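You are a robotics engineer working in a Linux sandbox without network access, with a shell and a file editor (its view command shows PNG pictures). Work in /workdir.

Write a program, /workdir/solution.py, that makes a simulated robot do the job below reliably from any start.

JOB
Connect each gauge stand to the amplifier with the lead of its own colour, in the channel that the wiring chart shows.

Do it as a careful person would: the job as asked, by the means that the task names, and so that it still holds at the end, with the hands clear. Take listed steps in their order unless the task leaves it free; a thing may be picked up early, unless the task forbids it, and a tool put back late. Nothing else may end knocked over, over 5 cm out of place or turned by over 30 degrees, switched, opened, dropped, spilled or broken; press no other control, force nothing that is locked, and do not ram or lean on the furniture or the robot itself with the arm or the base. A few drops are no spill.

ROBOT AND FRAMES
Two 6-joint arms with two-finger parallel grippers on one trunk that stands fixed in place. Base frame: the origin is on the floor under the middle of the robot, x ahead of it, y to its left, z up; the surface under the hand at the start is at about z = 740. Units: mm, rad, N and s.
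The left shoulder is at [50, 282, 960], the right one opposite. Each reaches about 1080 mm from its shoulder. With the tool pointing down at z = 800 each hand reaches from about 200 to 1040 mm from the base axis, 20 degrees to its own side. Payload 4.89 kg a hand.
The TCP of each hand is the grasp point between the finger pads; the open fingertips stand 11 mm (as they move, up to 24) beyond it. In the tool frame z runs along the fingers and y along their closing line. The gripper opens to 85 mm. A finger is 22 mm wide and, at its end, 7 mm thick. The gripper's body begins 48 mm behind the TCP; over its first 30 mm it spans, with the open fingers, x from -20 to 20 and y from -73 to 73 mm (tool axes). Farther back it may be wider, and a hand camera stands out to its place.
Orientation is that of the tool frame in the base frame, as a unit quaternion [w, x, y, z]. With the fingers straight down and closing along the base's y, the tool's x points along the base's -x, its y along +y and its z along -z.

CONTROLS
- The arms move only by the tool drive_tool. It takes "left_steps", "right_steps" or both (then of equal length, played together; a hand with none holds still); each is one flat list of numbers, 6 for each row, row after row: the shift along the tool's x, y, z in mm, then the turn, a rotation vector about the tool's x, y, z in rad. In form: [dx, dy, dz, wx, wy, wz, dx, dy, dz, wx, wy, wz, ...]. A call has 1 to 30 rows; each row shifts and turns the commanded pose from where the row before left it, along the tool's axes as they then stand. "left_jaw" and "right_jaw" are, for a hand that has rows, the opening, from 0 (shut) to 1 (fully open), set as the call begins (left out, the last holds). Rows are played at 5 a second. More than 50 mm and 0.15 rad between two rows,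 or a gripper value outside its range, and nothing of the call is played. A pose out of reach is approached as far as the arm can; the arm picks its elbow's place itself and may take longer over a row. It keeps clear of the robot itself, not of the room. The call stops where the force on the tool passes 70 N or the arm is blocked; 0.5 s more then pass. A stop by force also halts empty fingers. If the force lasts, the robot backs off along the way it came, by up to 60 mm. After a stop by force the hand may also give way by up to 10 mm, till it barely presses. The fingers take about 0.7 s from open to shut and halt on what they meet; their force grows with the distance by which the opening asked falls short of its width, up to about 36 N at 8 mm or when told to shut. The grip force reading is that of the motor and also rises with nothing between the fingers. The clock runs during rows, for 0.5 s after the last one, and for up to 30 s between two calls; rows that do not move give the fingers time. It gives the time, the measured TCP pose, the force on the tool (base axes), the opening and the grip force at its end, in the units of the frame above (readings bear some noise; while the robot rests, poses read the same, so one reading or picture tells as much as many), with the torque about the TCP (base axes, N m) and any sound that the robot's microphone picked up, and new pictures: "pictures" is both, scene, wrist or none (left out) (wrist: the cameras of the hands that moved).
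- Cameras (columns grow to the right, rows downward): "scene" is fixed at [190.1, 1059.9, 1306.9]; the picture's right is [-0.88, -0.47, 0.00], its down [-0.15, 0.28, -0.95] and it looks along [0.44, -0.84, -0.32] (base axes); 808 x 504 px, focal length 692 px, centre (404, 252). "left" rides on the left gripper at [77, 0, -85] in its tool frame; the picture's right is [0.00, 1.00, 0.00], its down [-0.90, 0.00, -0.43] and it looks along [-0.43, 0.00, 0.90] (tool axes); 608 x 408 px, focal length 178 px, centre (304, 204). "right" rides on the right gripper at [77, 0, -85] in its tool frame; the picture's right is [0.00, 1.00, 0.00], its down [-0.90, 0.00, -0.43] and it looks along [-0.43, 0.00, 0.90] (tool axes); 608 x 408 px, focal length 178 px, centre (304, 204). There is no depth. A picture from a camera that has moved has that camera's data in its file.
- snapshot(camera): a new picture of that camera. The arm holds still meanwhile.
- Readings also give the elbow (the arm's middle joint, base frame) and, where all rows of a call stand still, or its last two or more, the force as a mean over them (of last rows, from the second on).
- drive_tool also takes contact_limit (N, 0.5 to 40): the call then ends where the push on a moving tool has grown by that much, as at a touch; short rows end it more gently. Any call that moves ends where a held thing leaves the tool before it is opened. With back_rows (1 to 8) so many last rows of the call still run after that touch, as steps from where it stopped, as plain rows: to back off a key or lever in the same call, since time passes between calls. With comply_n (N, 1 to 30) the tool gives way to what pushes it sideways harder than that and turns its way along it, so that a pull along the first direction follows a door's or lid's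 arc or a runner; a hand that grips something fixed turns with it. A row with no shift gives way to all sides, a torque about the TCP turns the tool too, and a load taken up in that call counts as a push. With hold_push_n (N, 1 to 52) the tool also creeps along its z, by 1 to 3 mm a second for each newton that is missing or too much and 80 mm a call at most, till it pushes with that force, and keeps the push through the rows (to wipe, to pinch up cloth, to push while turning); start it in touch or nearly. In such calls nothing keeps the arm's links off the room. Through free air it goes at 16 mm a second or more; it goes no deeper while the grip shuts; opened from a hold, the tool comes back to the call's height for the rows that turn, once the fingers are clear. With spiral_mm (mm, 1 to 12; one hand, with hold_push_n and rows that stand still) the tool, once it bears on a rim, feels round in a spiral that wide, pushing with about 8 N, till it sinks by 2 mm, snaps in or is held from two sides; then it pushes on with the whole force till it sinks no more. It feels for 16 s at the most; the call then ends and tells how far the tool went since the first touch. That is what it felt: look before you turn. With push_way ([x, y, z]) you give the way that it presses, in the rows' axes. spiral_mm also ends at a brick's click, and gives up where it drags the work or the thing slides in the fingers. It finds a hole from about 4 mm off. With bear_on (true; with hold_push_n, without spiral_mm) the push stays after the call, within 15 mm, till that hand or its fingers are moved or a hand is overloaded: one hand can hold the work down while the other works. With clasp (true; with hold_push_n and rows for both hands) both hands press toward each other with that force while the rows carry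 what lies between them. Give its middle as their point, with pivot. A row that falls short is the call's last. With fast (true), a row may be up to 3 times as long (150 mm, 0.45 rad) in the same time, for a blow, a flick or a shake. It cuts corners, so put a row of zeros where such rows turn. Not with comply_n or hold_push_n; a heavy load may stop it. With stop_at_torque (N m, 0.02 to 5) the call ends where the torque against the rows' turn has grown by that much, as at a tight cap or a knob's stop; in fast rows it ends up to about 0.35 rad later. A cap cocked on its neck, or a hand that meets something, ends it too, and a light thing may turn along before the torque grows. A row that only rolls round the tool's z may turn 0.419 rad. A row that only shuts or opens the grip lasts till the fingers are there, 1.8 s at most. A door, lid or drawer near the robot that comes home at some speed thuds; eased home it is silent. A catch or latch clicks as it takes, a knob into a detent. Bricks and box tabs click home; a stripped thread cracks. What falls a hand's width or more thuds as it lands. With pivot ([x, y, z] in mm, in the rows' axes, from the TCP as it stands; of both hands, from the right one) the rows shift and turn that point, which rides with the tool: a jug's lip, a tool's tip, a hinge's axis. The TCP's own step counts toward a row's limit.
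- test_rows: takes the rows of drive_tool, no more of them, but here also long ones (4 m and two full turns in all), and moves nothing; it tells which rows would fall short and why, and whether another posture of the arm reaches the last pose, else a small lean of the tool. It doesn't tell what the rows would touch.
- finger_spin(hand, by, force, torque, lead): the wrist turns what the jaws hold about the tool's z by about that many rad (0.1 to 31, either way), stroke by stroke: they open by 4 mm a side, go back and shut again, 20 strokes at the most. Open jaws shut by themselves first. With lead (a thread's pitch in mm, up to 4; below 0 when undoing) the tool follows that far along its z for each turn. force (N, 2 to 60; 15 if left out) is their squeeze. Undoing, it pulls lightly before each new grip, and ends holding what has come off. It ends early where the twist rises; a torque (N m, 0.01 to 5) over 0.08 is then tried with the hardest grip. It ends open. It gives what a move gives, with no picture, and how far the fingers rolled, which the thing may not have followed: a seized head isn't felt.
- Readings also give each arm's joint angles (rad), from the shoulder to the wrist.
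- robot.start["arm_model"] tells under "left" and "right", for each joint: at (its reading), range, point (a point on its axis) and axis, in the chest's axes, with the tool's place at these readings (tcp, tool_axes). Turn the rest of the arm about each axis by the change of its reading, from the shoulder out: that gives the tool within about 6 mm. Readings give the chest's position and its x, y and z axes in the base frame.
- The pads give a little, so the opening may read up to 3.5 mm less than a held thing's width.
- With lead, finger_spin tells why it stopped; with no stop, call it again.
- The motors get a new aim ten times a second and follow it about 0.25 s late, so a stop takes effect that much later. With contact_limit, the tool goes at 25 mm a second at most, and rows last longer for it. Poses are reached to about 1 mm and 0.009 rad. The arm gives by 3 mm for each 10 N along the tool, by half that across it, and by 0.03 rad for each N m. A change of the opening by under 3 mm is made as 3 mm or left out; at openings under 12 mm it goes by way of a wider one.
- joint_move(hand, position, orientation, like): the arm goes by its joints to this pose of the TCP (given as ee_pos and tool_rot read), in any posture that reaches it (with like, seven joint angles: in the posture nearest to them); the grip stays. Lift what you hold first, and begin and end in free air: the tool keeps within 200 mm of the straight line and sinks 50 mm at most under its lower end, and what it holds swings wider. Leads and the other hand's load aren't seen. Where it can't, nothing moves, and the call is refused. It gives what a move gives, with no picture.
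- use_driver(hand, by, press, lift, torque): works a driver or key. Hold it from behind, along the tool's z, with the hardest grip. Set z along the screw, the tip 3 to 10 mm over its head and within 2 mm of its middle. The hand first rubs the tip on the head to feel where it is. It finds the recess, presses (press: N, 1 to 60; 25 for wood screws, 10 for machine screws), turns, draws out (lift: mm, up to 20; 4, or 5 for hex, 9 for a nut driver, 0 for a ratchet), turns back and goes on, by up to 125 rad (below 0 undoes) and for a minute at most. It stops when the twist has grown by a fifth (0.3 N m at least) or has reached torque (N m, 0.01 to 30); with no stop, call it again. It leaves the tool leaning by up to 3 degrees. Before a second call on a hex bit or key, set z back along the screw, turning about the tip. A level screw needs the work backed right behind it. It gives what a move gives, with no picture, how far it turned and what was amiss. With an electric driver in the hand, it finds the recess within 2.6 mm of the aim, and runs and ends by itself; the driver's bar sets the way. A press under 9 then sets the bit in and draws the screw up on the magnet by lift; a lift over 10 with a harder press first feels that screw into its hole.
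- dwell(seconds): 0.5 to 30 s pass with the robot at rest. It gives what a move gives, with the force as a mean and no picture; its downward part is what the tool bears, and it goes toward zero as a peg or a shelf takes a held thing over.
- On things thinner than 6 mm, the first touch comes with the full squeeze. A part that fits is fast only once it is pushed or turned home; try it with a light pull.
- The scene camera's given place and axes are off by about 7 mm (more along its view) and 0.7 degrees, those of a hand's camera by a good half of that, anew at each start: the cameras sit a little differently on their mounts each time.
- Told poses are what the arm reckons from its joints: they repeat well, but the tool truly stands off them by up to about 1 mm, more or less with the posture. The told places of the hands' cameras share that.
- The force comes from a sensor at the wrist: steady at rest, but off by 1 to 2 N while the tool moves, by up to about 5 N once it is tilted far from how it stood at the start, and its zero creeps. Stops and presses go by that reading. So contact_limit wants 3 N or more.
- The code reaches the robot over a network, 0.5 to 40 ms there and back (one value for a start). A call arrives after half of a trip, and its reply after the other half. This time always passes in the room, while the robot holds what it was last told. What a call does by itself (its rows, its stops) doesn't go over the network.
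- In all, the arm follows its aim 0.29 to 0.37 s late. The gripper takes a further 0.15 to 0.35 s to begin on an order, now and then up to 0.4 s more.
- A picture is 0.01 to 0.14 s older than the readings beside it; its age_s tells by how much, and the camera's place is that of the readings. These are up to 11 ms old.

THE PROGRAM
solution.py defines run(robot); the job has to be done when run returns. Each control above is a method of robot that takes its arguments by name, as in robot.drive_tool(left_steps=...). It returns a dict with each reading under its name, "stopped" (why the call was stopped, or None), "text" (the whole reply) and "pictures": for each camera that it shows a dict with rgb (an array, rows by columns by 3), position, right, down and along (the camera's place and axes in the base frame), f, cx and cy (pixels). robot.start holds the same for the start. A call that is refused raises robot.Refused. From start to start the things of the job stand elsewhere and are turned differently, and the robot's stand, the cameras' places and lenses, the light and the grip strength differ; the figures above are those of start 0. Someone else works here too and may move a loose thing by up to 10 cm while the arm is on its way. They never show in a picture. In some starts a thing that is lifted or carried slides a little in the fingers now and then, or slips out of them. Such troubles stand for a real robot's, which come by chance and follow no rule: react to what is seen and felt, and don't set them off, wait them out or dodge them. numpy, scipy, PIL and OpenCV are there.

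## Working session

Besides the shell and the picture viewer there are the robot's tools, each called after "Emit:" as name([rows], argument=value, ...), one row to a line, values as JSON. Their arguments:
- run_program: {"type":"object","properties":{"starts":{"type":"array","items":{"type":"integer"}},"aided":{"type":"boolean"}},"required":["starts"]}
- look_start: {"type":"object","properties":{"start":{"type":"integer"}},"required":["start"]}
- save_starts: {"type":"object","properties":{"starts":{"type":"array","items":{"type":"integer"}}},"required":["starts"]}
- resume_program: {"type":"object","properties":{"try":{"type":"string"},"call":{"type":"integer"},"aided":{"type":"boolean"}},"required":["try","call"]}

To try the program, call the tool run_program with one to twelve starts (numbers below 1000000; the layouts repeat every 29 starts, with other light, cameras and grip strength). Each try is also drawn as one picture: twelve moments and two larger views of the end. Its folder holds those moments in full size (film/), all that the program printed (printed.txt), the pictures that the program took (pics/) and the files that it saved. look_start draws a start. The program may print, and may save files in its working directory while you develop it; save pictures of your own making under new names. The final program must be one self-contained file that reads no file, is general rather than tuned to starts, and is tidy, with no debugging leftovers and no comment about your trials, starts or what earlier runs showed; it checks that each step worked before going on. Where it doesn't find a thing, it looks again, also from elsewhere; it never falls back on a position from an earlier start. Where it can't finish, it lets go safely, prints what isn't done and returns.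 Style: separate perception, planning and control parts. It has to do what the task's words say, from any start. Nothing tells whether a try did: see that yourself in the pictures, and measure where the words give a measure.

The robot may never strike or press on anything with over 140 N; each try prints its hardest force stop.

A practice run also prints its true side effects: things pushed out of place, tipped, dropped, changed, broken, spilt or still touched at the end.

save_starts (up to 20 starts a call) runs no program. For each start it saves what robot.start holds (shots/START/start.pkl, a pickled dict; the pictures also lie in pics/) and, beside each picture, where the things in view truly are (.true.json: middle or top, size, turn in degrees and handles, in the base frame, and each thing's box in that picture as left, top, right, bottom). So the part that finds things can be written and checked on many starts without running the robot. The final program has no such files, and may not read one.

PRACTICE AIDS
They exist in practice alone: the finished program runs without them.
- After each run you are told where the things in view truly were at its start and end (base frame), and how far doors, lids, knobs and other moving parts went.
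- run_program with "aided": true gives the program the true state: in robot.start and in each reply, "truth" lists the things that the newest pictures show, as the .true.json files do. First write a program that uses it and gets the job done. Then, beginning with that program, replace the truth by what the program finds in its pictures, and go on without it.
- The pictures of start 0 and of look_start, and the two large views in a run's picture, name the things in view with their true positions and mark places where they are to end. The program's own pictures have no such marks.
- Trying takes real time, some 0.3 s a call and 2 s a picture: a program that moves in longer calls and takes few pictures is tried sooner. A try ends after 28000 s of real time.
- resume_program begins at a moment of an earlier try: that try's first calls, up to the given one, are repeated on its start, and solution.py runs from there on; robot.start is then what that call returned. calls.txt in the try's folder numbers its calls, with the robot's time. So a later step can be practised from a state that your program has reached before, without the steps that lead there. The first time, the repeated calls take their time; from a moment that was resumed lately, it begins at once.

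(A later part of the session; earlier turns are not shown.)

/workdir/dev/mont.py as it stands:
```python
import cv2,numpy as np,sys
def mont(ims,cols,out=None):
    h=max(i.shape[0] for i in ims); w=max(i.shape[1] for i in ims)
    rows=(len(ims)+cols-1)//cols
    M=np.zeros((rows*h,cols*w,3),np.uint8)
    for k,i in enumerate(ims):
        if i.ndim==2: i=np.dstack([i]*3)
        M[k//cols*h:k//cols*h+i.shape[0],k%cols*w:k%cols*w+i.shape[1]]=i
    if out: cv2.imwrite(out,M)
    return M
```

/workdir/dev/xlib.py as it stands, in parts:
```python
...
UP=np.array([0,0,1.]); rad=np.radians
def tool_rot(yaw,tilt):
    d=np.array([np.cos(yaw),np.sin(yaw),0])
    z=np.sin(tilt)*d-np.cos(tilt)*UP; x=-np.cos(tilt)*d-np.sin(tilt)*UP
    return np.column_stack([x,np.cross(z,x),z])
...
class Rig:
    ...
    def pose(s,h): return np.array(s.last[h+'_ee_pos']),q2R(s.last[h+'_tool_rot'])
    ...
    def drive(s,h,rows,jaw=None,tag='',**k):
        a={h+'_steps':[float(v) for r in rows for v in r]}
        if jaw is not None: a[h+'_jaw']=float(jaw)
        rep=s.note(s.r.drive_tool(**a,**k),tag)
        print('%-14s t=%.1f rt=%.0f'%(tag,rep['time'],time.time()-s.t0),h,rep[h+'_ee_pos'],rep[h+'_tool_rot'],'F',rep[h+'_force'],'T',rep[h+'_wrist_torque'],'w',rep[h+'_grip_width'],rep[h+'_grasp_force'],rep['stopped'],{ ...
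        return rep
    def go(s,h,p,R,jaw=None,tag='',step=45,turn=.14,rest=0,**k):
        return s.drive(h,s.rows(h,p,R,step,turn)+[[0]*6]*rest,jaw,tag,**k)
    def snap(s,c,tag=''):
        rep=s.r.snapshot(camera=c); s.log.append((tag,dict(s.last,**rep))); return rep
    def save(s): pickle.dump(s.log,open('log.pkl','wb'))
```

View /workdir/dev/m0.png

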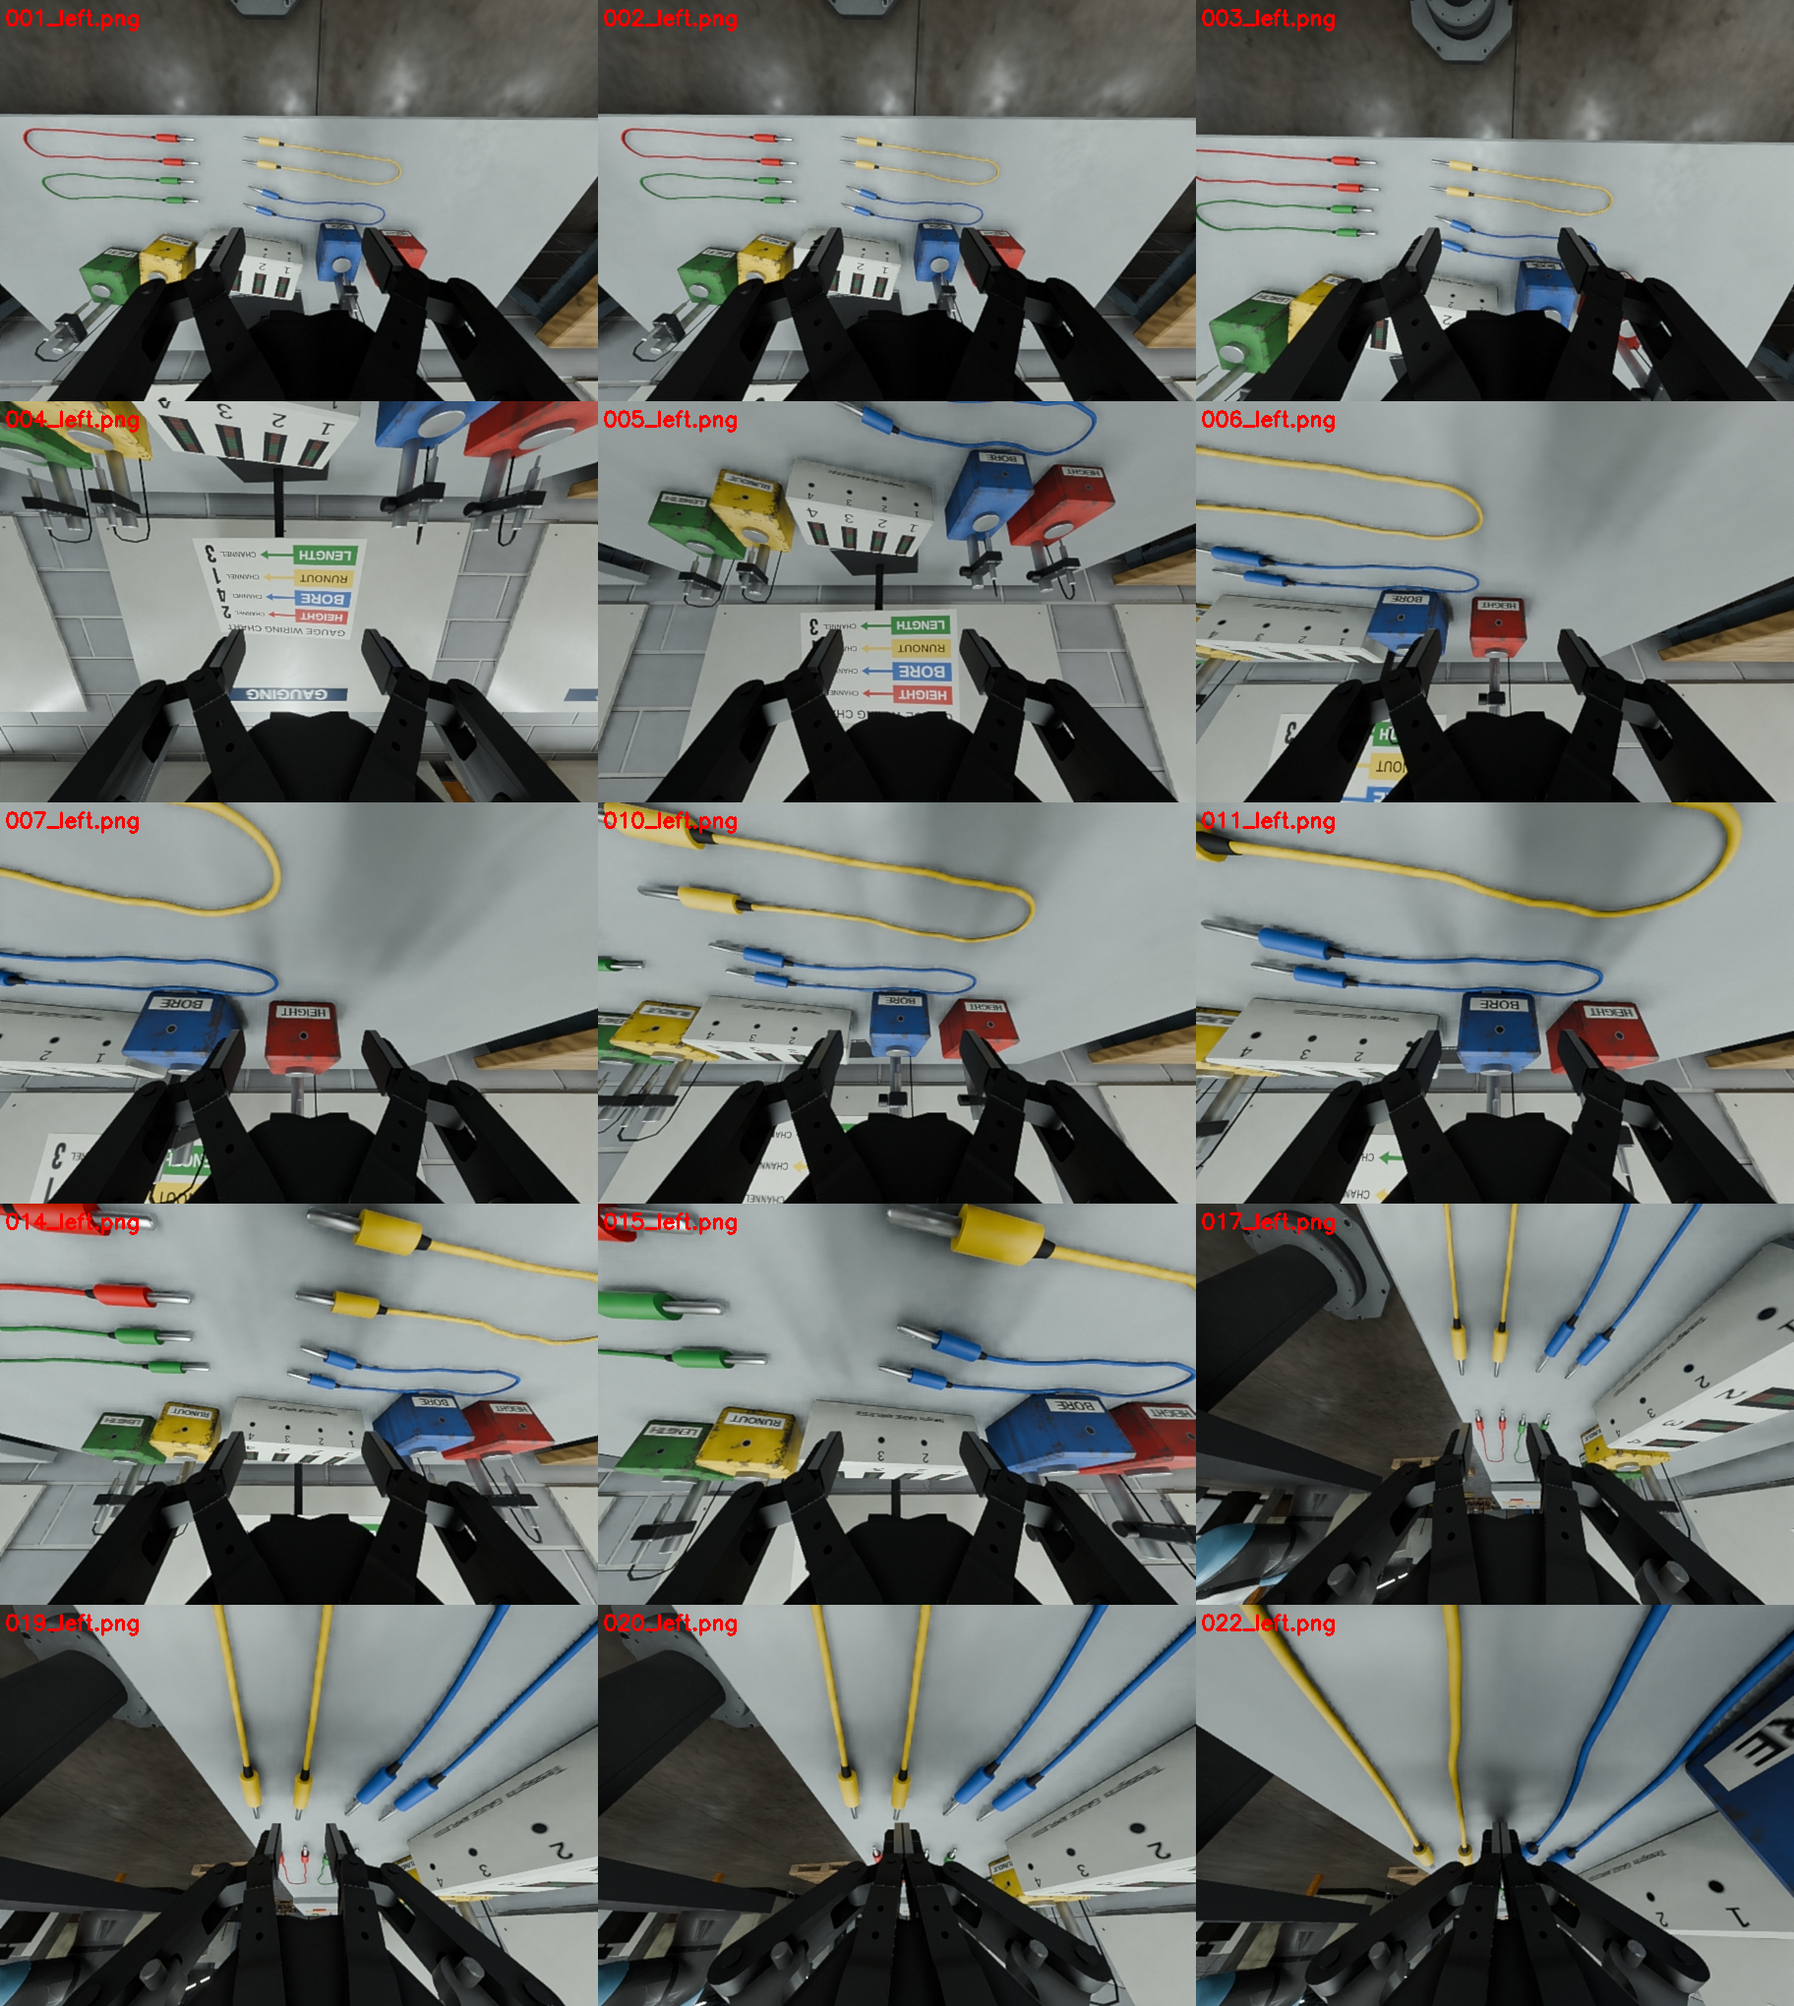

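```bash
cd /workdir/dev; python3 -c "
from mont import *
def c(n,x,y,w=150,h=100,k=6):
    i=cv2.imread(f'../runs/004_start0/pics/{n:03d}_left.png')[::-1,::-1]
    x=607-x;y=407-y
    return cv2.resize(i[y-h//2:y+h//2,x-w//2:x+w//2],None,fx=k,fy=k,interpolation=cv2.INTER_CUBIC)
mont([c(7,300,235),c(15,300,235),c(15,160,235),c(4,280,190),c(17,290,150),c(19,290,195)],2,'m0.png')"
```

```text
(no output)
```

View /workdir/dev/m0.png

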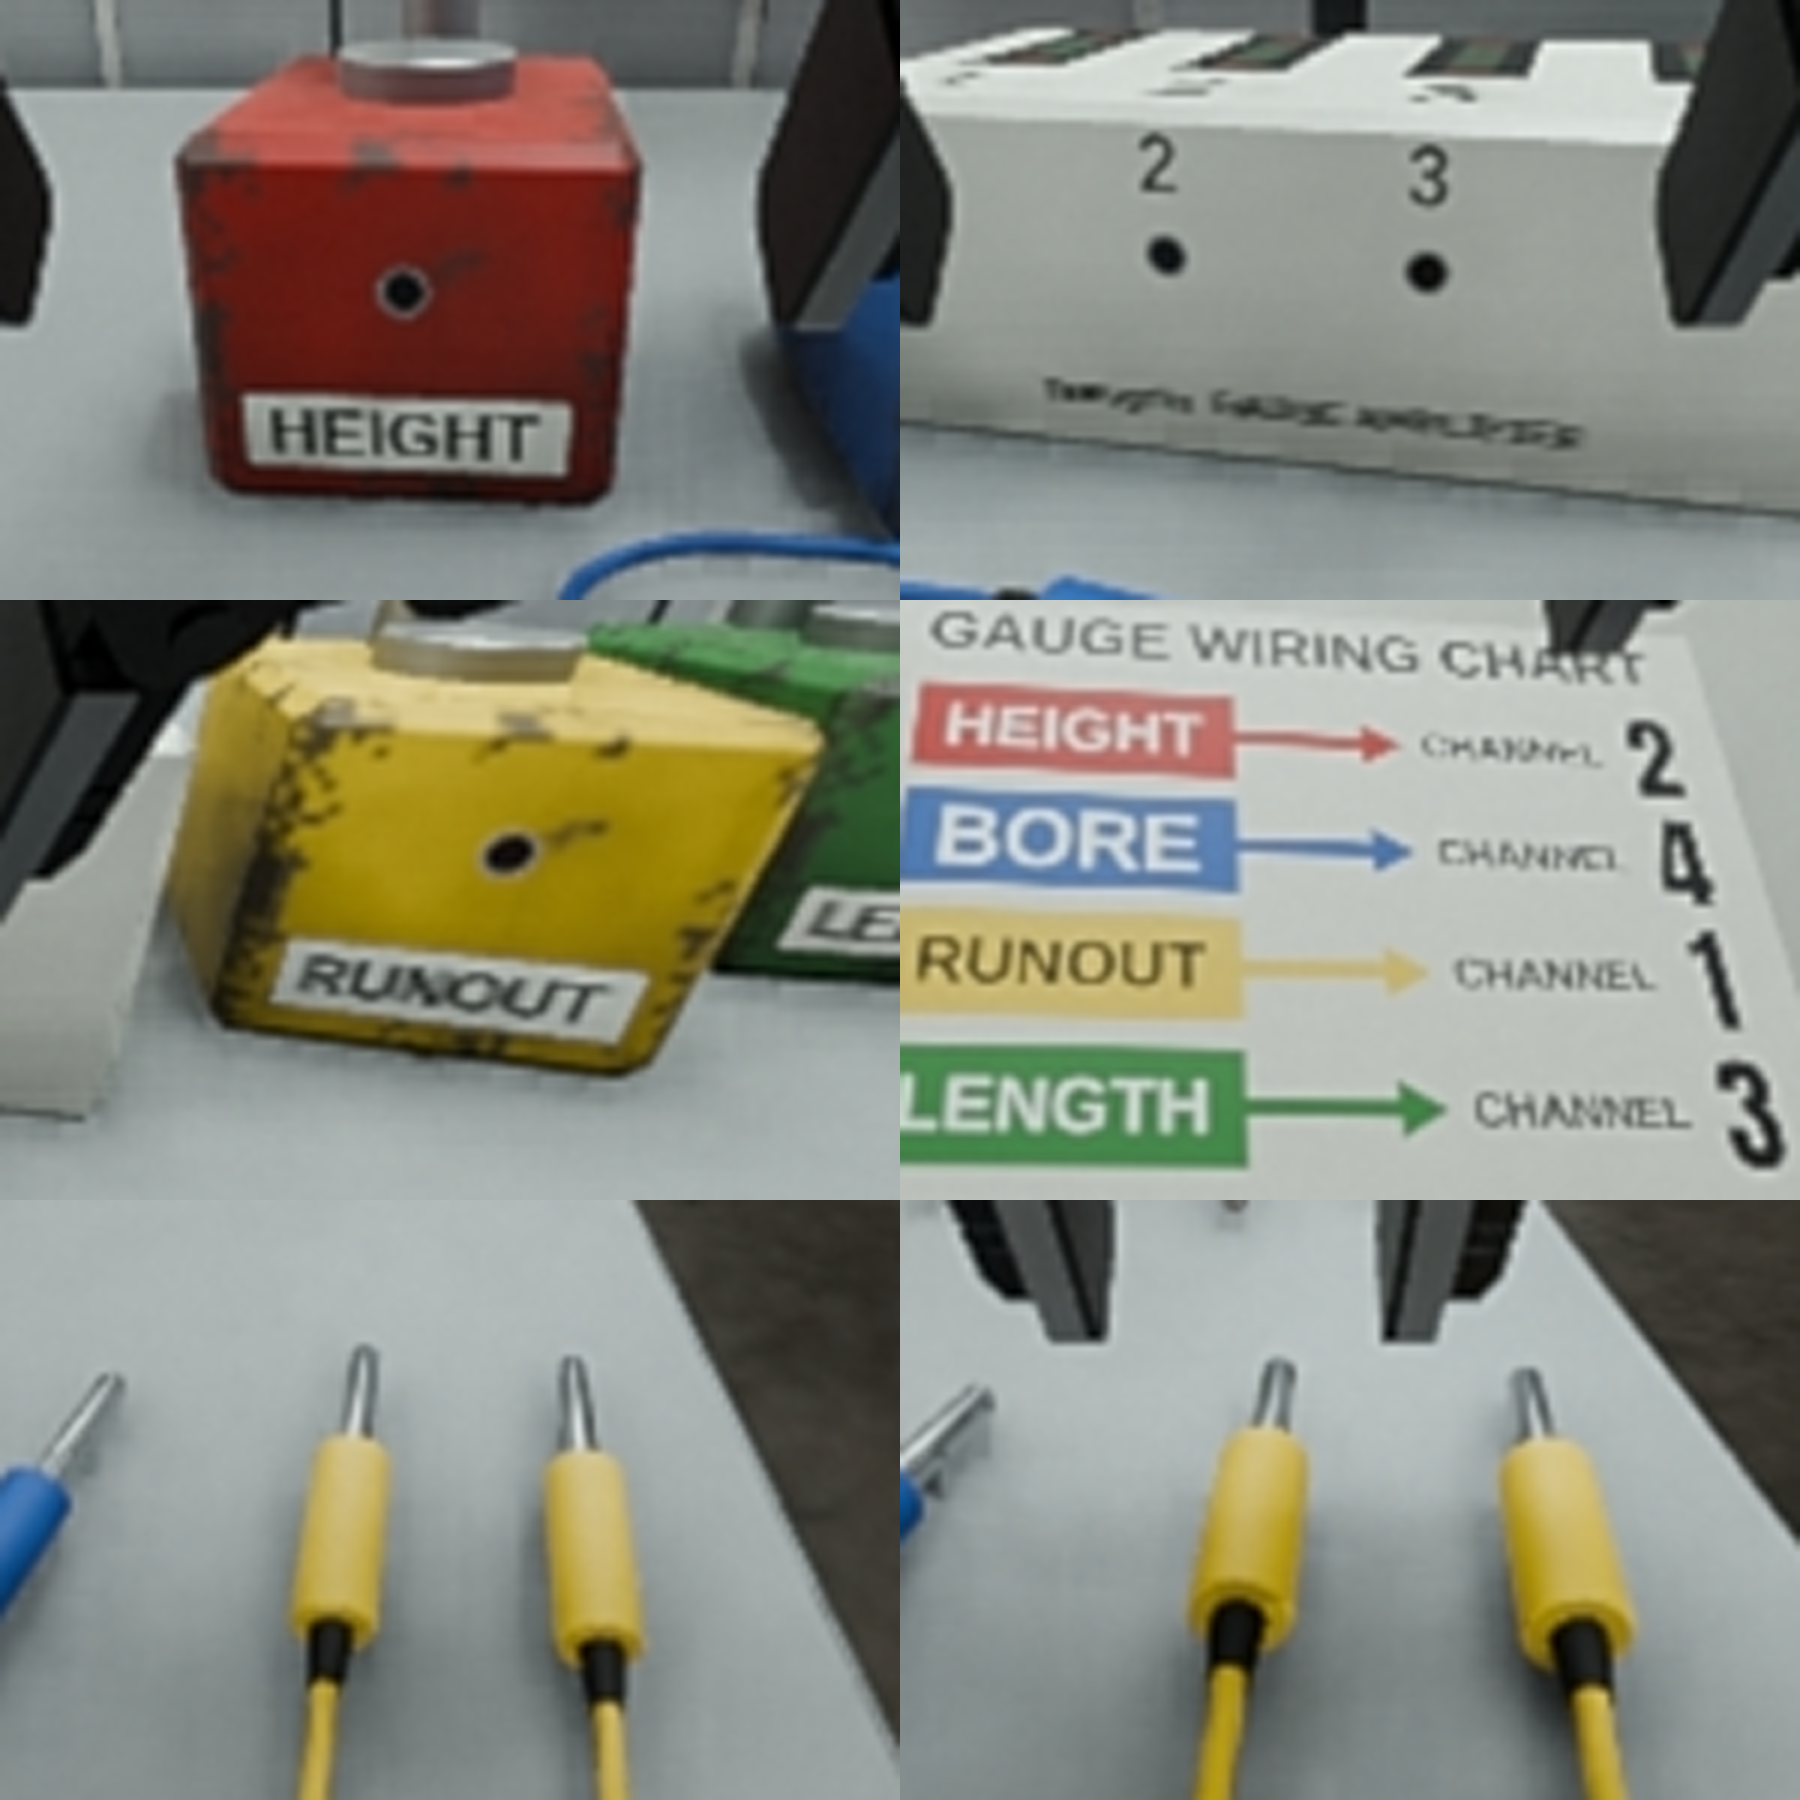

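```bash
cd /workdir/dev; cat > ba0.py <<'E'
import pickle,numpy as np,cv2
from scipy.optimize import least_squares
from scipy.spatial.transform import Rotation as Rot
log=pickle.load(open('../runs/004_start0/log.pkl','rb'))
V=[r['pictures']['left'] for t,r in log if r.get('pictures') and 'left' in r['pictures']]
def sock(c,yaw,s=0):
    a=np.radians(yaw+90); d=np.array([np.cos(a),np.sin(a)]); l=np.array([-d[1],d[0]])
    return np.r_[np.array(c)-55*d+s*l,785]
P=np.array([sock((907,361),-93),sock((889,234),-94),sock((925,-141),-109),sock((961,-271),-101)]+[sock((922,44),-102,s) for s in (72,24,-24,-72)])
def proj(v,X,c=np.zeros(8)):
    R=np.array([v['right'],v['down'],v['along']]); x=(X-v['position'])@R.T
    x=Rot.from_rotvec(c[3:6]).apply(x-c[:3]); n=x[...,:2]/x[...,2:]
    return n*(1+c[6]*(n**2).sum(-1,keepdims=True))*v['f']*(1+c[7])+[v['cx']-.5,v['cy']-.5],x[...,2]
c=np.zeros(8)
for it,win in enumerate((6,3,2)):
    obs=[]
    for k,v in enumerate(V):
        g=v['rgb'].astype(np.float32).max(2)
        for j,X in enumerate(P):
            u,z=proj(v,X,c)
            if z<50 or z>400 or not(15<u[0]<590 and 15<u[1]<390): continue
            r=3.3*178/z
            b=cv2.GaussianBlur(g,(0,0),r*.6)
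            x0,y0=np.round(u).astype(int); W=b[y0-win:y0+win+1,x0-win:x0+win+1]
            yy,xx=np.unravel_index(W.argmin(),W.shape); x0+=xx-win;y0+=yy-win
            n=int(r*1.8+2); p=g[y0-n:y0+n+1,x0-n:x0+n+1]
            if p.shape!=(2*n+1,2*n+1): continue
            rim=np.r_[p[0],p[-1],p[:,0],p[:,-1]]; bg=np.percentile(rim,20)
            if b[y0,x0]>.6*bg or bg<45: continue
            w=np.clip(.75*bg-p,0,.75*bg-max(p.min(),.25*bg))
            nl,L=cv2.connectedComponents((w>0).astype(np.uint8)); w*=L==L[n,n]
            Y,Xx=np.mgrid[-n:n+1,-n:n+1]
            obs.append((k,j,x0+(w*Xx).sum()/w.sum(),y0+(w*Y).sum()/w.sum()))
    for free in ((6,8) if it==2 else (6,)):
        def res(x):
            cc=np.r_[x[:free],np.zeros(8-free)]; PP=x[8:].reshape(-1,3)
            return np.r_[np.concatenate([proj(V[k],PP[j],cc)[0]-(a,b) for k,j,a,b in obs]),x[:3]/40,x[3:6]/.07,x[6:8]]
        s=least_squares(res,np.r_[c,P.ravel()],loss='soft_l1',f_scale=.3,x_scale='jac')
        c=np.r_[s.x[:free],np.zeros(8-free)];P=s.x[8:].reshape(-1,3)
        e=s.fun[:-8].reshape(-1,2)
        print(len(obs),'med',np.median(np.abs(e),0),'c',c.round(4)); print(P.round(2))
print(np.linalg.norm(np.diff(P[4:],axis=0),axis=1))
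for k in range(len(V)): print(k,[(o[1],*x.round(2).tolist()) for o,x in zip(obs,e) if o[0]==k])
E
python3 ba0.py
```

```text
44 med [0.08500872 0.05899182] c [-5.6831e+00  1.7588e+00 -7.7926e+00  5.0000e-04 -9.7000e-03  2.9000e-03
  0.0000e+00  0.0000e+00]
[[ 850.51  363.51  784.68]
 [ 832.18  236.    784.83]
 [ 870.25 -124.33  784.8 ]
 [ 902.52 -258.51  785.38]
 [ 882.21  127.91  784.87]
 [ 871.3    79.22  784.73]
 [ 860.25   30.48  784.91]
 [ 849.23  -18.02  785.05]]
53 med [0.07581891 0.08049518] c [-6.1545e+00  1.8118e+00 -7.9683e+00  9.0000e-04 -1.0200e-02  2.7000e-03
  0.0000e+00  0.0000e+00]
[[ 850.35  363.15  784.91]
 [ 832.12  235.64  784.99]
 [ 870.24 -124.62  784.95]
 [ 902.43 -258.72  785.51]
 [ 882.18  127.71  784.95]
 [ 871.32   78.9   784.89]
 [ 860.3    30.13  784.96]
 [ 849.26  -18.41  785.06]]
53 med [0.07585225 0.08049403] c [-6.1545e+00  1.8119e+00 -7.9683e+00  9.0000e-04 -1.0200e-02  2.7000e-03
  0.0000e+00  0.0000e+00]
[[ 850.35  363.15  784.91]
 [ 832.12  235.63  784.99]
 [ 870.24 -124.62  784.95]
 [ 902.43 -258.72  785.51]
 [ 882.18  127.71  784.95]
 [ 871.32   78.9   784.89]
 [ 860.3    30.13  784.96]
 [ 849.26  -18.41  785.06]]
53 med [0.05863028 0.07387165] c [-6.3400e+00  1.6014e+00 -7.3797e+00  8.0000e-04 -1.0900e-02  2.8000e-03
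 -3.0000e-04 -2.2000e-03]
[[ 850.31  363.1   784.67]
 [ 832.23  235.57  784.69]
 [ 870.39 -124.77  784.68]
 [ 902.77 -259.13  785.18]
 [ 882.11  127.72  784.67]
 [ 871.33   78.86  784.61]
 [ 860.35   30.08  784.69]
 [ 849.35  -18.47  784.8 ]]
[50.03584307 49.99738749 49.78533897]
0 [(2, 0.04, 0.0)]
1 [(2, 0.03, 0.01)]
2 [(4, -0.02, 0.06), (5, -0.03, 0.07)]
3 []
4 [(2, -0.03, 0.02), (4, -0.06, 0.12), (5, -0.09, 0.11), (6, -0.09, 0.04), (7, 0.05, -0.06)]
5 [(0, 0.07, -0.02), (1, 0.2, -0.1), (4, 0.2, -0.04), (5, 0.18, -0.06), (6, 0.15, -0.1), (7, 0.11, -0.05)]
6 [(0, -0.05, 0.08), (1, -0.1, 0.04), (4, -0.16, 0.06), (5, -0.16, 0.0)]
7 [(1, -0.13, 0.18), (2, -0.18, 0.09), (5, -0.15, 0.13), (6, -0.3, 0.14), (7, -0.31, 0.11)]
8 [(0, -0.0, -0.06), (1, 0.06, -0.09), (5, 0.15, -0.1), (6, 0.06, -0.12), (7, 0.09, -0.06)]
9 [(2, -0.2, -0.06), (3, -0.04, -0.17), (4, 0.0, -0.09), (5, -0.03, -0.1), (6, -0.06, -0.08), (7, -0.0, -0.1)]
10 [(2, 0.22, 0.02), (3, 0.03, 0.13), (5, 0.17, -0.03), (6, 0.2, -0.0)]
11 [(2, -0.01, -0.12), (4, -0.01, -0.07), (5, 0.03, -0.09), (6, -0.02, -0.06), (7, -0.04, -0.04)]
12 [(5, -0.04, 0.03), (6, -0.01, 0.05), (7, 0.01, 0.07)]
13 [(2, 0.09, -0.05), (5, 0.01, 0.14), (6, 0.01, 0.15), (7, 0.01, 0.14)]
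14 [(4, -0.02, 0.01), (5, 0.01, -0.1)]
```

```bash
cd /workdir/dev; cat > o1.py <<'E'
exec(open('ba0.py').read().split("c=np.zeros(8)\nfor")[0])
from mont import *
c=np.array([-6.15,1.81,-7.97,9e-4,-1.02e-2,2.7e-3,0,0])
ims=[]
for k in (2,10,11,12):
    v=V[k]
    a=np.radians(-95); d=np.array([np.cos(a),np.sin(a),0]); l=np.array([-d[1],d[0],0])
    t,s=np.mgrid[-15:15:.1,-45:45:.1]
    X=np.array([702,80,747.])+s[...,None]*d+t[...,None]*l
    u,z=proj(v,X.reshape(-1,3),c); u=u.reshape(*s.shape,2).astype(np.float32)
    im=cv2.remap(v['rgb'][...,::-1].copy(),u[...,0],u[...,1],cv2.INTER_CUBIC)
    for x in range(0,900,50): cv2.line(im,(x,0),(x,20 if x!=450 else 60),(0,0,255))
    ims.append(im)
mont(ims,2,'m0.png')
E
python3 o1.py
cat > e2.py <<'E'
def show(rep):
    for t in rep.get('truth',[]) if isinstance(rep.get('truth'),list) else rep['truth']['things']:
        if 'blue' in t['name'] or 'gauge' in t['name']: print('     ',{k:v for k,v in t.items() if k not in('box','size')})
def run(robot):
    g=Rig(robot); TILT=rad(20)
    try:
        L='left'
        def hv(a): return np.array([np.cos(a),np.sin(a),0])
        a=rad(-109); R=tool_rot(a,TILT); b=np.array([760,82,747.])-7*hv(a)
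        grip=np.array([3.,0,20.3])
        g.go('right',[640,-300,900],tool_rot(rad(60),rad(35)),tag='rlook')
        g.go(L,b-R@grip+70*UP,R,jaw=.4,tag='above',pictures='wrist',rest=2)
        g.go(L,b-R@grip+10*UP,R,tag='low',pictures='wrist',rest=2)
        g.go(L,b-R@grip,R,tag='down',step=3,contact_limit=4,pictures='wrist')
        r=g.drive(L,[[0]*6]*1,jaw=0,tag='shut',pictures='both'); show(r)
        r=g.go(L,b-R@grip+60*UP,R,tag='lift',step=15,pictures='both',rest=2); show(r)
        S=np.array([832.2,235.6,785.]); a=rad(-4); R=tool_rot(a,TILT); d=hv(a)
        r=g.go(L,S-75*d-R@grip+15*UP,R,tag='carry',step=20,turn=.1,pictures='both',rest=2); show(r)
        g.go('right',[720,20,830],tool_rot(rad(70),rad(35)),tag='rlook',pictures='wrist')
        r=g.go(L,S-52*d-R@grip,R,tag='pre',step=10,rest=2)
        r=g.go(L,S-52*d-R@grip,R,tag='pre',step=10,pictures='both',rest=2); show(r); g.snap('right')
        for k in range(48,10,-3):
            r=g.go(L,S-k*d-R@grip,R,tag='in%d'%k,step=1.5,pictures='wrist',rest=2)
            if 'ound' in r['text'] or 'click' in r['text']: print(r['text'])
            if k%2==0: g.snap('right')
            if r['left_force'][0]<-40: break
        show(r)
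        r=g.drive(L,[[0]*6]*1,jaw=.3,tag='open',pictures='both'); show(r)
        p,_=g.pose(L)
        r=g.go(L,p+60*UP-20*d,R,tag='up',step=15,pictures='both',rest=2); show(r);g.snap('right')
    finally: g.save()
E
cat xlib.py e2.py > ../solution.py
```

```text
(no output)
```

View /workdir/dev/m0.png

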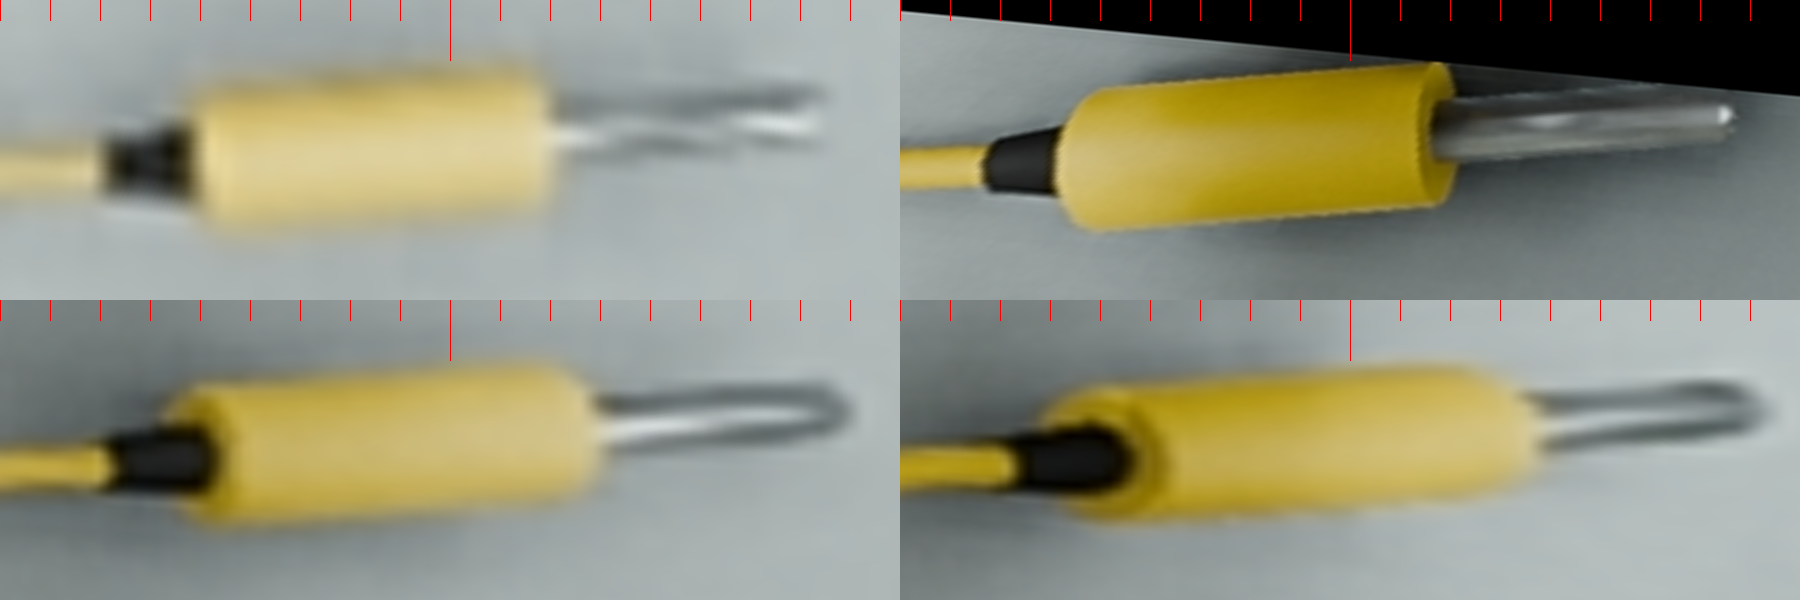

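Emit:
run_program(starts=[0], aided=true)

```text
start 0: the program ran to its end; ended at 50 s after 34 calls; force stops 0; side effects: none; picture: runs/005_start0/film.png
truly, at the start (base frame, mm): red lead middle [670.0, -226.0, 743.0]; red plug middle [657.0, -70.0, 747.0], turned 3.0 degrees; red plug middle [699.0, -72.0, 747.0], turned 3.0 degrees; blue lead middle [808.0, 224.0, 743.0]; blue plug middle [760.0, 82.0, 747.0], turned -19.0 degrees; blue plug middle [798.0, 67.0, 747.0], turned 157.0 degrees; yellow lead middle [706.0, 235.0, 743.0]; yellow plug middle [660.0, 86.0, 747.0], turned 164.0 degrees; yellow plug middle [702.0, 80.0, 747.0], turned -5.0 degrees; green lead middle [751.0, -245.0, 743.0]; green plug middle [735.0, -90.0, 747.0], turned 5.0 degrees; green plug middle [777.0, -92.0, 747.0], turned 175.0 degrees; gauge stand middle [925.0, -141.0, 834.0], turned -109.0 degrees; gauge stand middle [961.0, -271.0, 834.0], turned -101.0 degrees; gauge stand middle [889.0, 234.0, 834.0], turned -94.0 degrees; gauge stand middle [907.0, 361.0, 834.0], turned -93.0 degrees
truly, at the end (base frame, mm): red lead middle [670.0, -226.0, 743.0]; red plug middle [657.0, -70.0, 747.0], turned 3.0 degrees; red plug middle [699.0, -72.0, 747.0], turned 3.0 degrees; blue lead middle [775.0, 267.0, 750.0]; blue plug middle [826.0, 238.0, 785.0], turned 89.0 degrees; blue plug middle [798.0, 79.0, 747.0], turned 174.0 degrees; yellow lead middle [706.0, 235.0, 743.0]; yellow plug middle [660.0, 86.0, 747.0], turned 164.0 degrees; yellow plug middle [702.0, 80.0, 747.0], turned -2.0 degrees; green lead middle [751.0, -245.0, 743.0]; green plug middle [735.0, -90.0, 747.0], turned 5.0 degrees; green plug middle [777.0, -92.0, 747.0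], turned 175.0 degrees; gauge stand middle [889.0, 234.0, 834.0], turned -94.0 degrees; gauge stand middle [907.0, 361.0, 834.0], turned -93.0 degrees; gauge amplifier middle [922.0, 44.0, 776.0], turned -102.0 degrees; gauge stand middle [925.0, -141.0, 834.0], turned -109.0 degrees
 834.0], 'yaw': -94.0, 'tilt': 0, 'foot_top_z': [740.0, 929.0]}
      {'name': 'gauge stand', 'centre': [907.0, 361.0, 834.0], 'yaw': -93.0, 'tilt': 0, 'foot_top_z': [740.0, 929.0]}
      {'name': 'gauge amplifier', 'centre': [922.0, 44.0, 776.0], 'yaw': -102.0, 'tilt': 0, 'foot_top_z': [740.0, 812.0]}
      {'name': 'gauge stand', 'centre': [925.0, -141.0, 834.0], 'yaw': -109.0, 'tilt': 0, 'foot_top_z': [740.0, 929.0]}
open           t=47.8 rt=102 left [813.3, 237.1, 805.3] [0.171, 0.034, 0.985, -0.006] F [0.3, -0.8, 1.0] T [0.07, 0.07, 0.03] w 25.5 0.1 None {}
      {'name': 'blue lead', 'centre': [775.0, 267.0, 750.0], 'corners': [[745.0, 344.0, 744.0], [801.0, 114.0, 747.0], [801.0, 114.0, 747.0], [807.0, 357.0, 743.0]], 'top_z': 785.0}
      {'name': 'blue plug', 'centre': [826.0, 237.0, 785.0], 'yaw': 89.0, 'tilt': 90, 'foot_top_z': [778.0, 792.0]}
      {'name': 'blue plug', 'centre': [798.0, 79.0, 747.0], 'yaw': 174.0, 'tilt': 90, 'foot_top_z': [739.0, 755.0]}
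      {'name': 'gauge stand', 'centre': [889.0, 234.0, 834.0], 'yaw': -94.0, 'tilt': 0, 'foot_top_z': [740.0, 929.0]}
      {'name': 'gauge stand', 'centre': [907.0, 361.0, 834.0], 'yaw': -93.0, 'tilt': 0, 'foot_top_z': [740.0, 929.0]}
      {'name': 'gauge amplifier', 'centre': [922.0, 44.0, 776.0], 'yaw': -102.0, 'tilt': 0, 'foot_top_z': [740.0, 812.0]}
      {'name': 'gauge stand', 'centre': [925.0, -141.0, 834.0], 'yaw': -109.0, 'tilt': 0, 'foot_top_z': [740.0, 929.0]}
up             t=49.9 rt=104 left [800.3, 238.6, 867.0] [0.186, 0.036, 0.982, -0.008] F [0.2, -0.1, 0.6] T [-0.02, 0.03, -0.01] w 25.5 0.1 None {}
      {'name': 'blue lead', 'centre': [775.0, 267.0, 750.0], 'corners': [[745.0, 344.0, 744.0], [801.0, 114.0, 747.0], [801.0, 114.0, 747.0], [807.0, 357.0, 743.0]], 'top_z': 785.0}
      {'name': 'blue plug', 'centre': [826.0, 238.0, 785.0], 'yaw': 89.0, 'tilt': 90, 'foot_top_z': [778.0, 792.0]}
      {'name': 'blue plug', 'centre': [798.0, 79.0, 747.0], 'yaw': 174.0, 'tilt': 90, 'foot_top_z': [739.0, 755.0]}
      {'name': 'gauge stand', 'centre': [889.0, 234.0, 834.0], 'yaw': -94.0, 'tilt': 0, 'foot_top_z': [740.0, 929.0]}
      {'name': 'gauge stand', 'centre': [907.0, 361.0, 834.0], 'yaw': -93.0, 'tilt': 0, 'foot_top_z': [740.0, 929.0]}
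      {'name': 'gauge amplifier', 'centre': [922.0, 44.0, 776.0], 'yaw': -102.0, 'tilt': 0, 'foot_top_z': [740.0, 812.0]}
      {'name': 'gauge stand', 'centre': [925.0, -141.0, 834.0], 'yaw': -109.0, 'tilt': 0, 'foot_top_z': [740.0, 929.0]}
```

```bash
cd /workdir; grep -v "gauge\|lead" runs/005_start0/printed.txt | cut -c1-220; cd dev; python3 -c "
from mont import *
import glob
f=sorted(glob.glob('../runs/005_start0/pics/*left.png'))+sorted(glob.glob('../runs/005_start0/pics/*right.png'))[-4:]
ims=[]
for a in f[1:]:
    i=cv2.imread(a)[::-1,::-1][80:280,180:430]; i=cv2.resize(i,None,fx=1.5,fy=1.5,interpolation=cv2.INTER_CUBIC);cv2.putText(i,a.split('/')[-1],(5,25),0,.7,(0,0,255),2); ims.append(i)
mont(ims,5,'m0.png')"
```

```text
rlook          t=2.5 rt=2 right [639.7, -300.3, 899.8] [0.261, -0.477, 0.826, 0.149] F [-1.3, 0.2, 0.5] T [-0.08, -0.14, -0.1] w 85.0 0.0 None {}
above          t=6.4 rt=5 left [763.6, 92.6, 836.9] [0.1, 0.802, 0.572, -0.141] F [-0.5, -1.1, 1.2] T [0.26, -0.06, 0.03] w 33.6 0.1 None {}
low            t=7.9 rt=7 left [763.8, 92.8, 777.7] [0.1, 0.802, 0.572, -0.141] F [-0.7, -1.0, 1.4] T [0.27, -0.1, 0.04] w 33.6 0.1 None {}
down           t=9.4 rt=9 left [763.9, 92.9, 767.0] [0.1, 0.802, 0.572, -0.141] F [0.0, -1.3, 0.9] T [0.28, 0.01, 0.01] w 33.6 0.1 None {}
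shut           t=10.7 rt=11 left [763.8, 92.9, 767.0] [0.103, 0.801, 0.572, -0.142] F [-0.5, -0.9, 0.7] T [0.25, -0.07, 0.04] w 14.0 35.9 None {}
      {'name': 'blue plug', 'centre': [760.0, 81.0, 747.0], 'yaw': -19.0, 'tilt': 90, 'foot_top_z': [740.0, 754.0]}
      {'name': 'blue plug', 'centre': [798.0, 67.0, 747.0], 'yaw': 156.0, 'tilt': 90, 'foot_top_z': [740.0, 754.0]}
lift           t=12.8 rt=16 left [764.0, 92.1, 827.6] [0.103, 0.801, 0.572, -0.142] F [0.2, -0.5, 0.6] T [0.19, 0.03, -0.01] w 14.0 35.7 None {}
      {'name': 'blue plug', 'centre': [760.0, 81.0, 808.0], 'yaw': -18.0, 'tilt': 90, 'foot_top_z': [800.0, 815.0]}
      {'name': 'blue plug', 'centre': [799.0, 66.0, 747.0], 'yaw': -18.0, 'tilt': 90, 'foot_top_z': [740.0, 754.0]}
carry          t=17.8 rt=29 left [753.0, 241.0, 819.9] [0.174, 0.034, 0.984, -0.004] F [0.8, -0.9, 1.0] T [0.09, 0.13, 0.05] w 14.0 36.4 None {}
      {'name': 'blue plug', 'centre': [767.0, 241.0, 800.0], 'yaw': 81.0, 'tilt': 90, 'foot_top_z': [793.0, 807.0]}
      {'name': 'blue plug', 'centre': [798.0, 69.0, 747.0], 'yaw': 166.0, 'tilt': 90, 'foot_top_z': [739.0, 755.0]}
rlook          t=21.0 rt=37 right [720.4, 19.0, 830.0] [0.244, -0.547, 0.782, 0.172] F [-2.4, -2.4, -0.2] T [0.29, -0.3, -0.11] w 85.0 0.0 None {}
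pre            t=22.7 rt=41 left [776.3, 239.2, 805.6] [0.174, 0.034, 0.984, -0.004] F [0.6, -0.2, 1.1] T [-0.02, 0.12, 0.02] w 14.0 35.7 None {}
pre            t=24.0 rt=45 left [775.9, 240.4, 805.8] [0.173, 0.037, 0.984, -0.009] F [1.2, -0.8, 0.7] T [0.06, 0.17, 0.03] w 14.0 35.9 None {}
      {'name': 'blue plug', 'centre': [790.0, 241.0, 785.0], 'yaw': 79.0, 'tilt': 90, 'foot_top_z': [778.0, 793.0]}
      {'name': 'blue plug', 'centre': [799.0, 69.0, 747.0], 'yaw': 167.0, 'tilt': 90, 'foot_top_z': [739.0, 755.0]}
in48           t=25.9 rt=49 left [780.1, 239.1, 804.6] [0.173, 0.032, 0.984, -0.008] F [0.6, -1.0, 1.3] T [0.09, 0.16, 0.05] w 14.0 35.4 None {}
in45           t=27.6 rt=54 left [783.5, 238.1, 805.4] [0.174, 0.034, 0.984, -0.002] F [0.0, -0.9, 1.3] T [0.06, 0.04, 0.04] w 14.0 36.1 None {}
in42           t=29.1 rt=58 left [785.9, 239.1, 804.3] [0.174, 0.035, 0.984, -0.008] F [0.4, -0.6, 1.6] T [0.03, 0.12, 0.02] w 14.0 36.3 None {}
in39           t=30.9 rt=63 left [789.5, 239.0, 805.6] [0.174, 0.035, 0.984, -0.008] F [0.7, -0.8, 0.5] T [0.03, 0.12, 0.01] w 14.0 36.1 None {}
in36           t=32.4 rt=66 left [792.1, 238.5, 805.2] [0.172, 0.035, 0.984, -0.003] F [0.6, 0.6, 2.0] T [0.09, 0.11, 0.09] w 14.0 36.3 None {}
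in33           t=34.1 rt=70 left [793.9, 238.2, 804.9] [0.172, 0.035, 0.985, -0.007] F [-4.4, -0.3, 2.1] T [0.09, 0.13, 0.07] w 14.0 35.8 None {}
in30           t=35.8 rt=74 left [797.9, 238.0, 804.4] [0.169, 0.034, 0.985, -0.007] F [-6.2, 0.3, 0.9] T [0.14, 0.23, 0.11] w 14.0 36.1 None {}
in27           t=37.5 rt=79 left [800.2, 238.1, 804.7] [0.174, 0.034, 0.984, -0.006] F [-7.1, -0.3, -0.5] T [0.1, 0.23, 0.06] w 14.0 35.8 None {}
in24           t=39.2 rt=83 left [801.9, 237.4, 804.8] [0.171, 0.033, 0.985, -0.005] F [-13.8, 2.2, 0.6] T [0.15, 0.27, 0.15] w 14.0 35.9 None {}
in21           t=41.1 rt=89 left [807.3, 237.2, 805.1] [0.169, 0.034, 0.985, -0.006] F [-16.3, 0.8, 0.1] T [0.19, 0.38, 0.11] w 14.0 36.3 None {}
in18           t=42.6 rt=92 left [809.7, 236.9, 804.9] [0.175, 0.034, 0.984, -0.006] F [-16.3, 1.5, 0.7] T [0.09, 0.39, 0.07] w 14.0 35.7 None {}
in15           t=44.3 rt=96 left [813.1, 237.1, 804.9] [0.174, 0.034, 0.984, -0.006] F [-16.6, 0.9, 0.8] T [0.07, 0.46, 0.03] w 14.0 35.7 None {'heard': 'snap'}
in12           t=46.0 rt=99 left [813.3, 237.0, 805.2] [0.171, 0.034, 0.985, -0.006] F [-23.1, 2.2, 0.5] T [0.13, 0.51, 0.04] w 14.0 36.2 None {}
      {'name': 'blue plug', 'centre': [826.0, 237.0, 785.0], 'yaw': 91.0, 'tilt': 90, 'foot_top_z': [778.0, 792.0]}
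      {'name': 'blue plug', 'centre': [798.0, 79.0, 747.0], 'yaw': 174.0, 'tilt': 90, 'foot_top_z': [739.0, 755.0]}
open           t=47.8 rt=102 left [813.3, 237.1, 805.3] [0.171, 0.034, 0.985, -0.006] F [0.3, -0.8, 1.0] T [0.07, 0.07, 0.03] w 25.5 0.1 None {}
      {'name': 'blue plug', 'centre': [826.0, 237.0, 785.0], 'yaw': 89.0, 'tilt': 90, 'foot_top_z': [778.0, 792.0]}
      {'name': 'blue plug', 'centre': [798.0, 79.0, 747.0], 'yaw': 174.0, 'tilt': 90, 'foot_top_z': [739.0, 755.0]}
up             t=49.9 rt=104 left [800.3, 238.6, 867.0] [0.186, 0.036, 0.982, -0.008] F [0.2, -0.1, 0.6] T [-0.02, 0.03, -0.01] w 25.5 0.1 None {}
      {'name': 'blue plug', 'centre': [826.0, 238.0, 785.0], 'yaw': 89.0, 'tilt': 90, 'foot_top_z': [778.0, 792.0]}
      {'name': 'blue plug', 'centre': [798.0, 79.0, 747.0], 'yaw': 174.0, 'tilt': 90, 'foot_top_z': [739.0, 755.0]}
```

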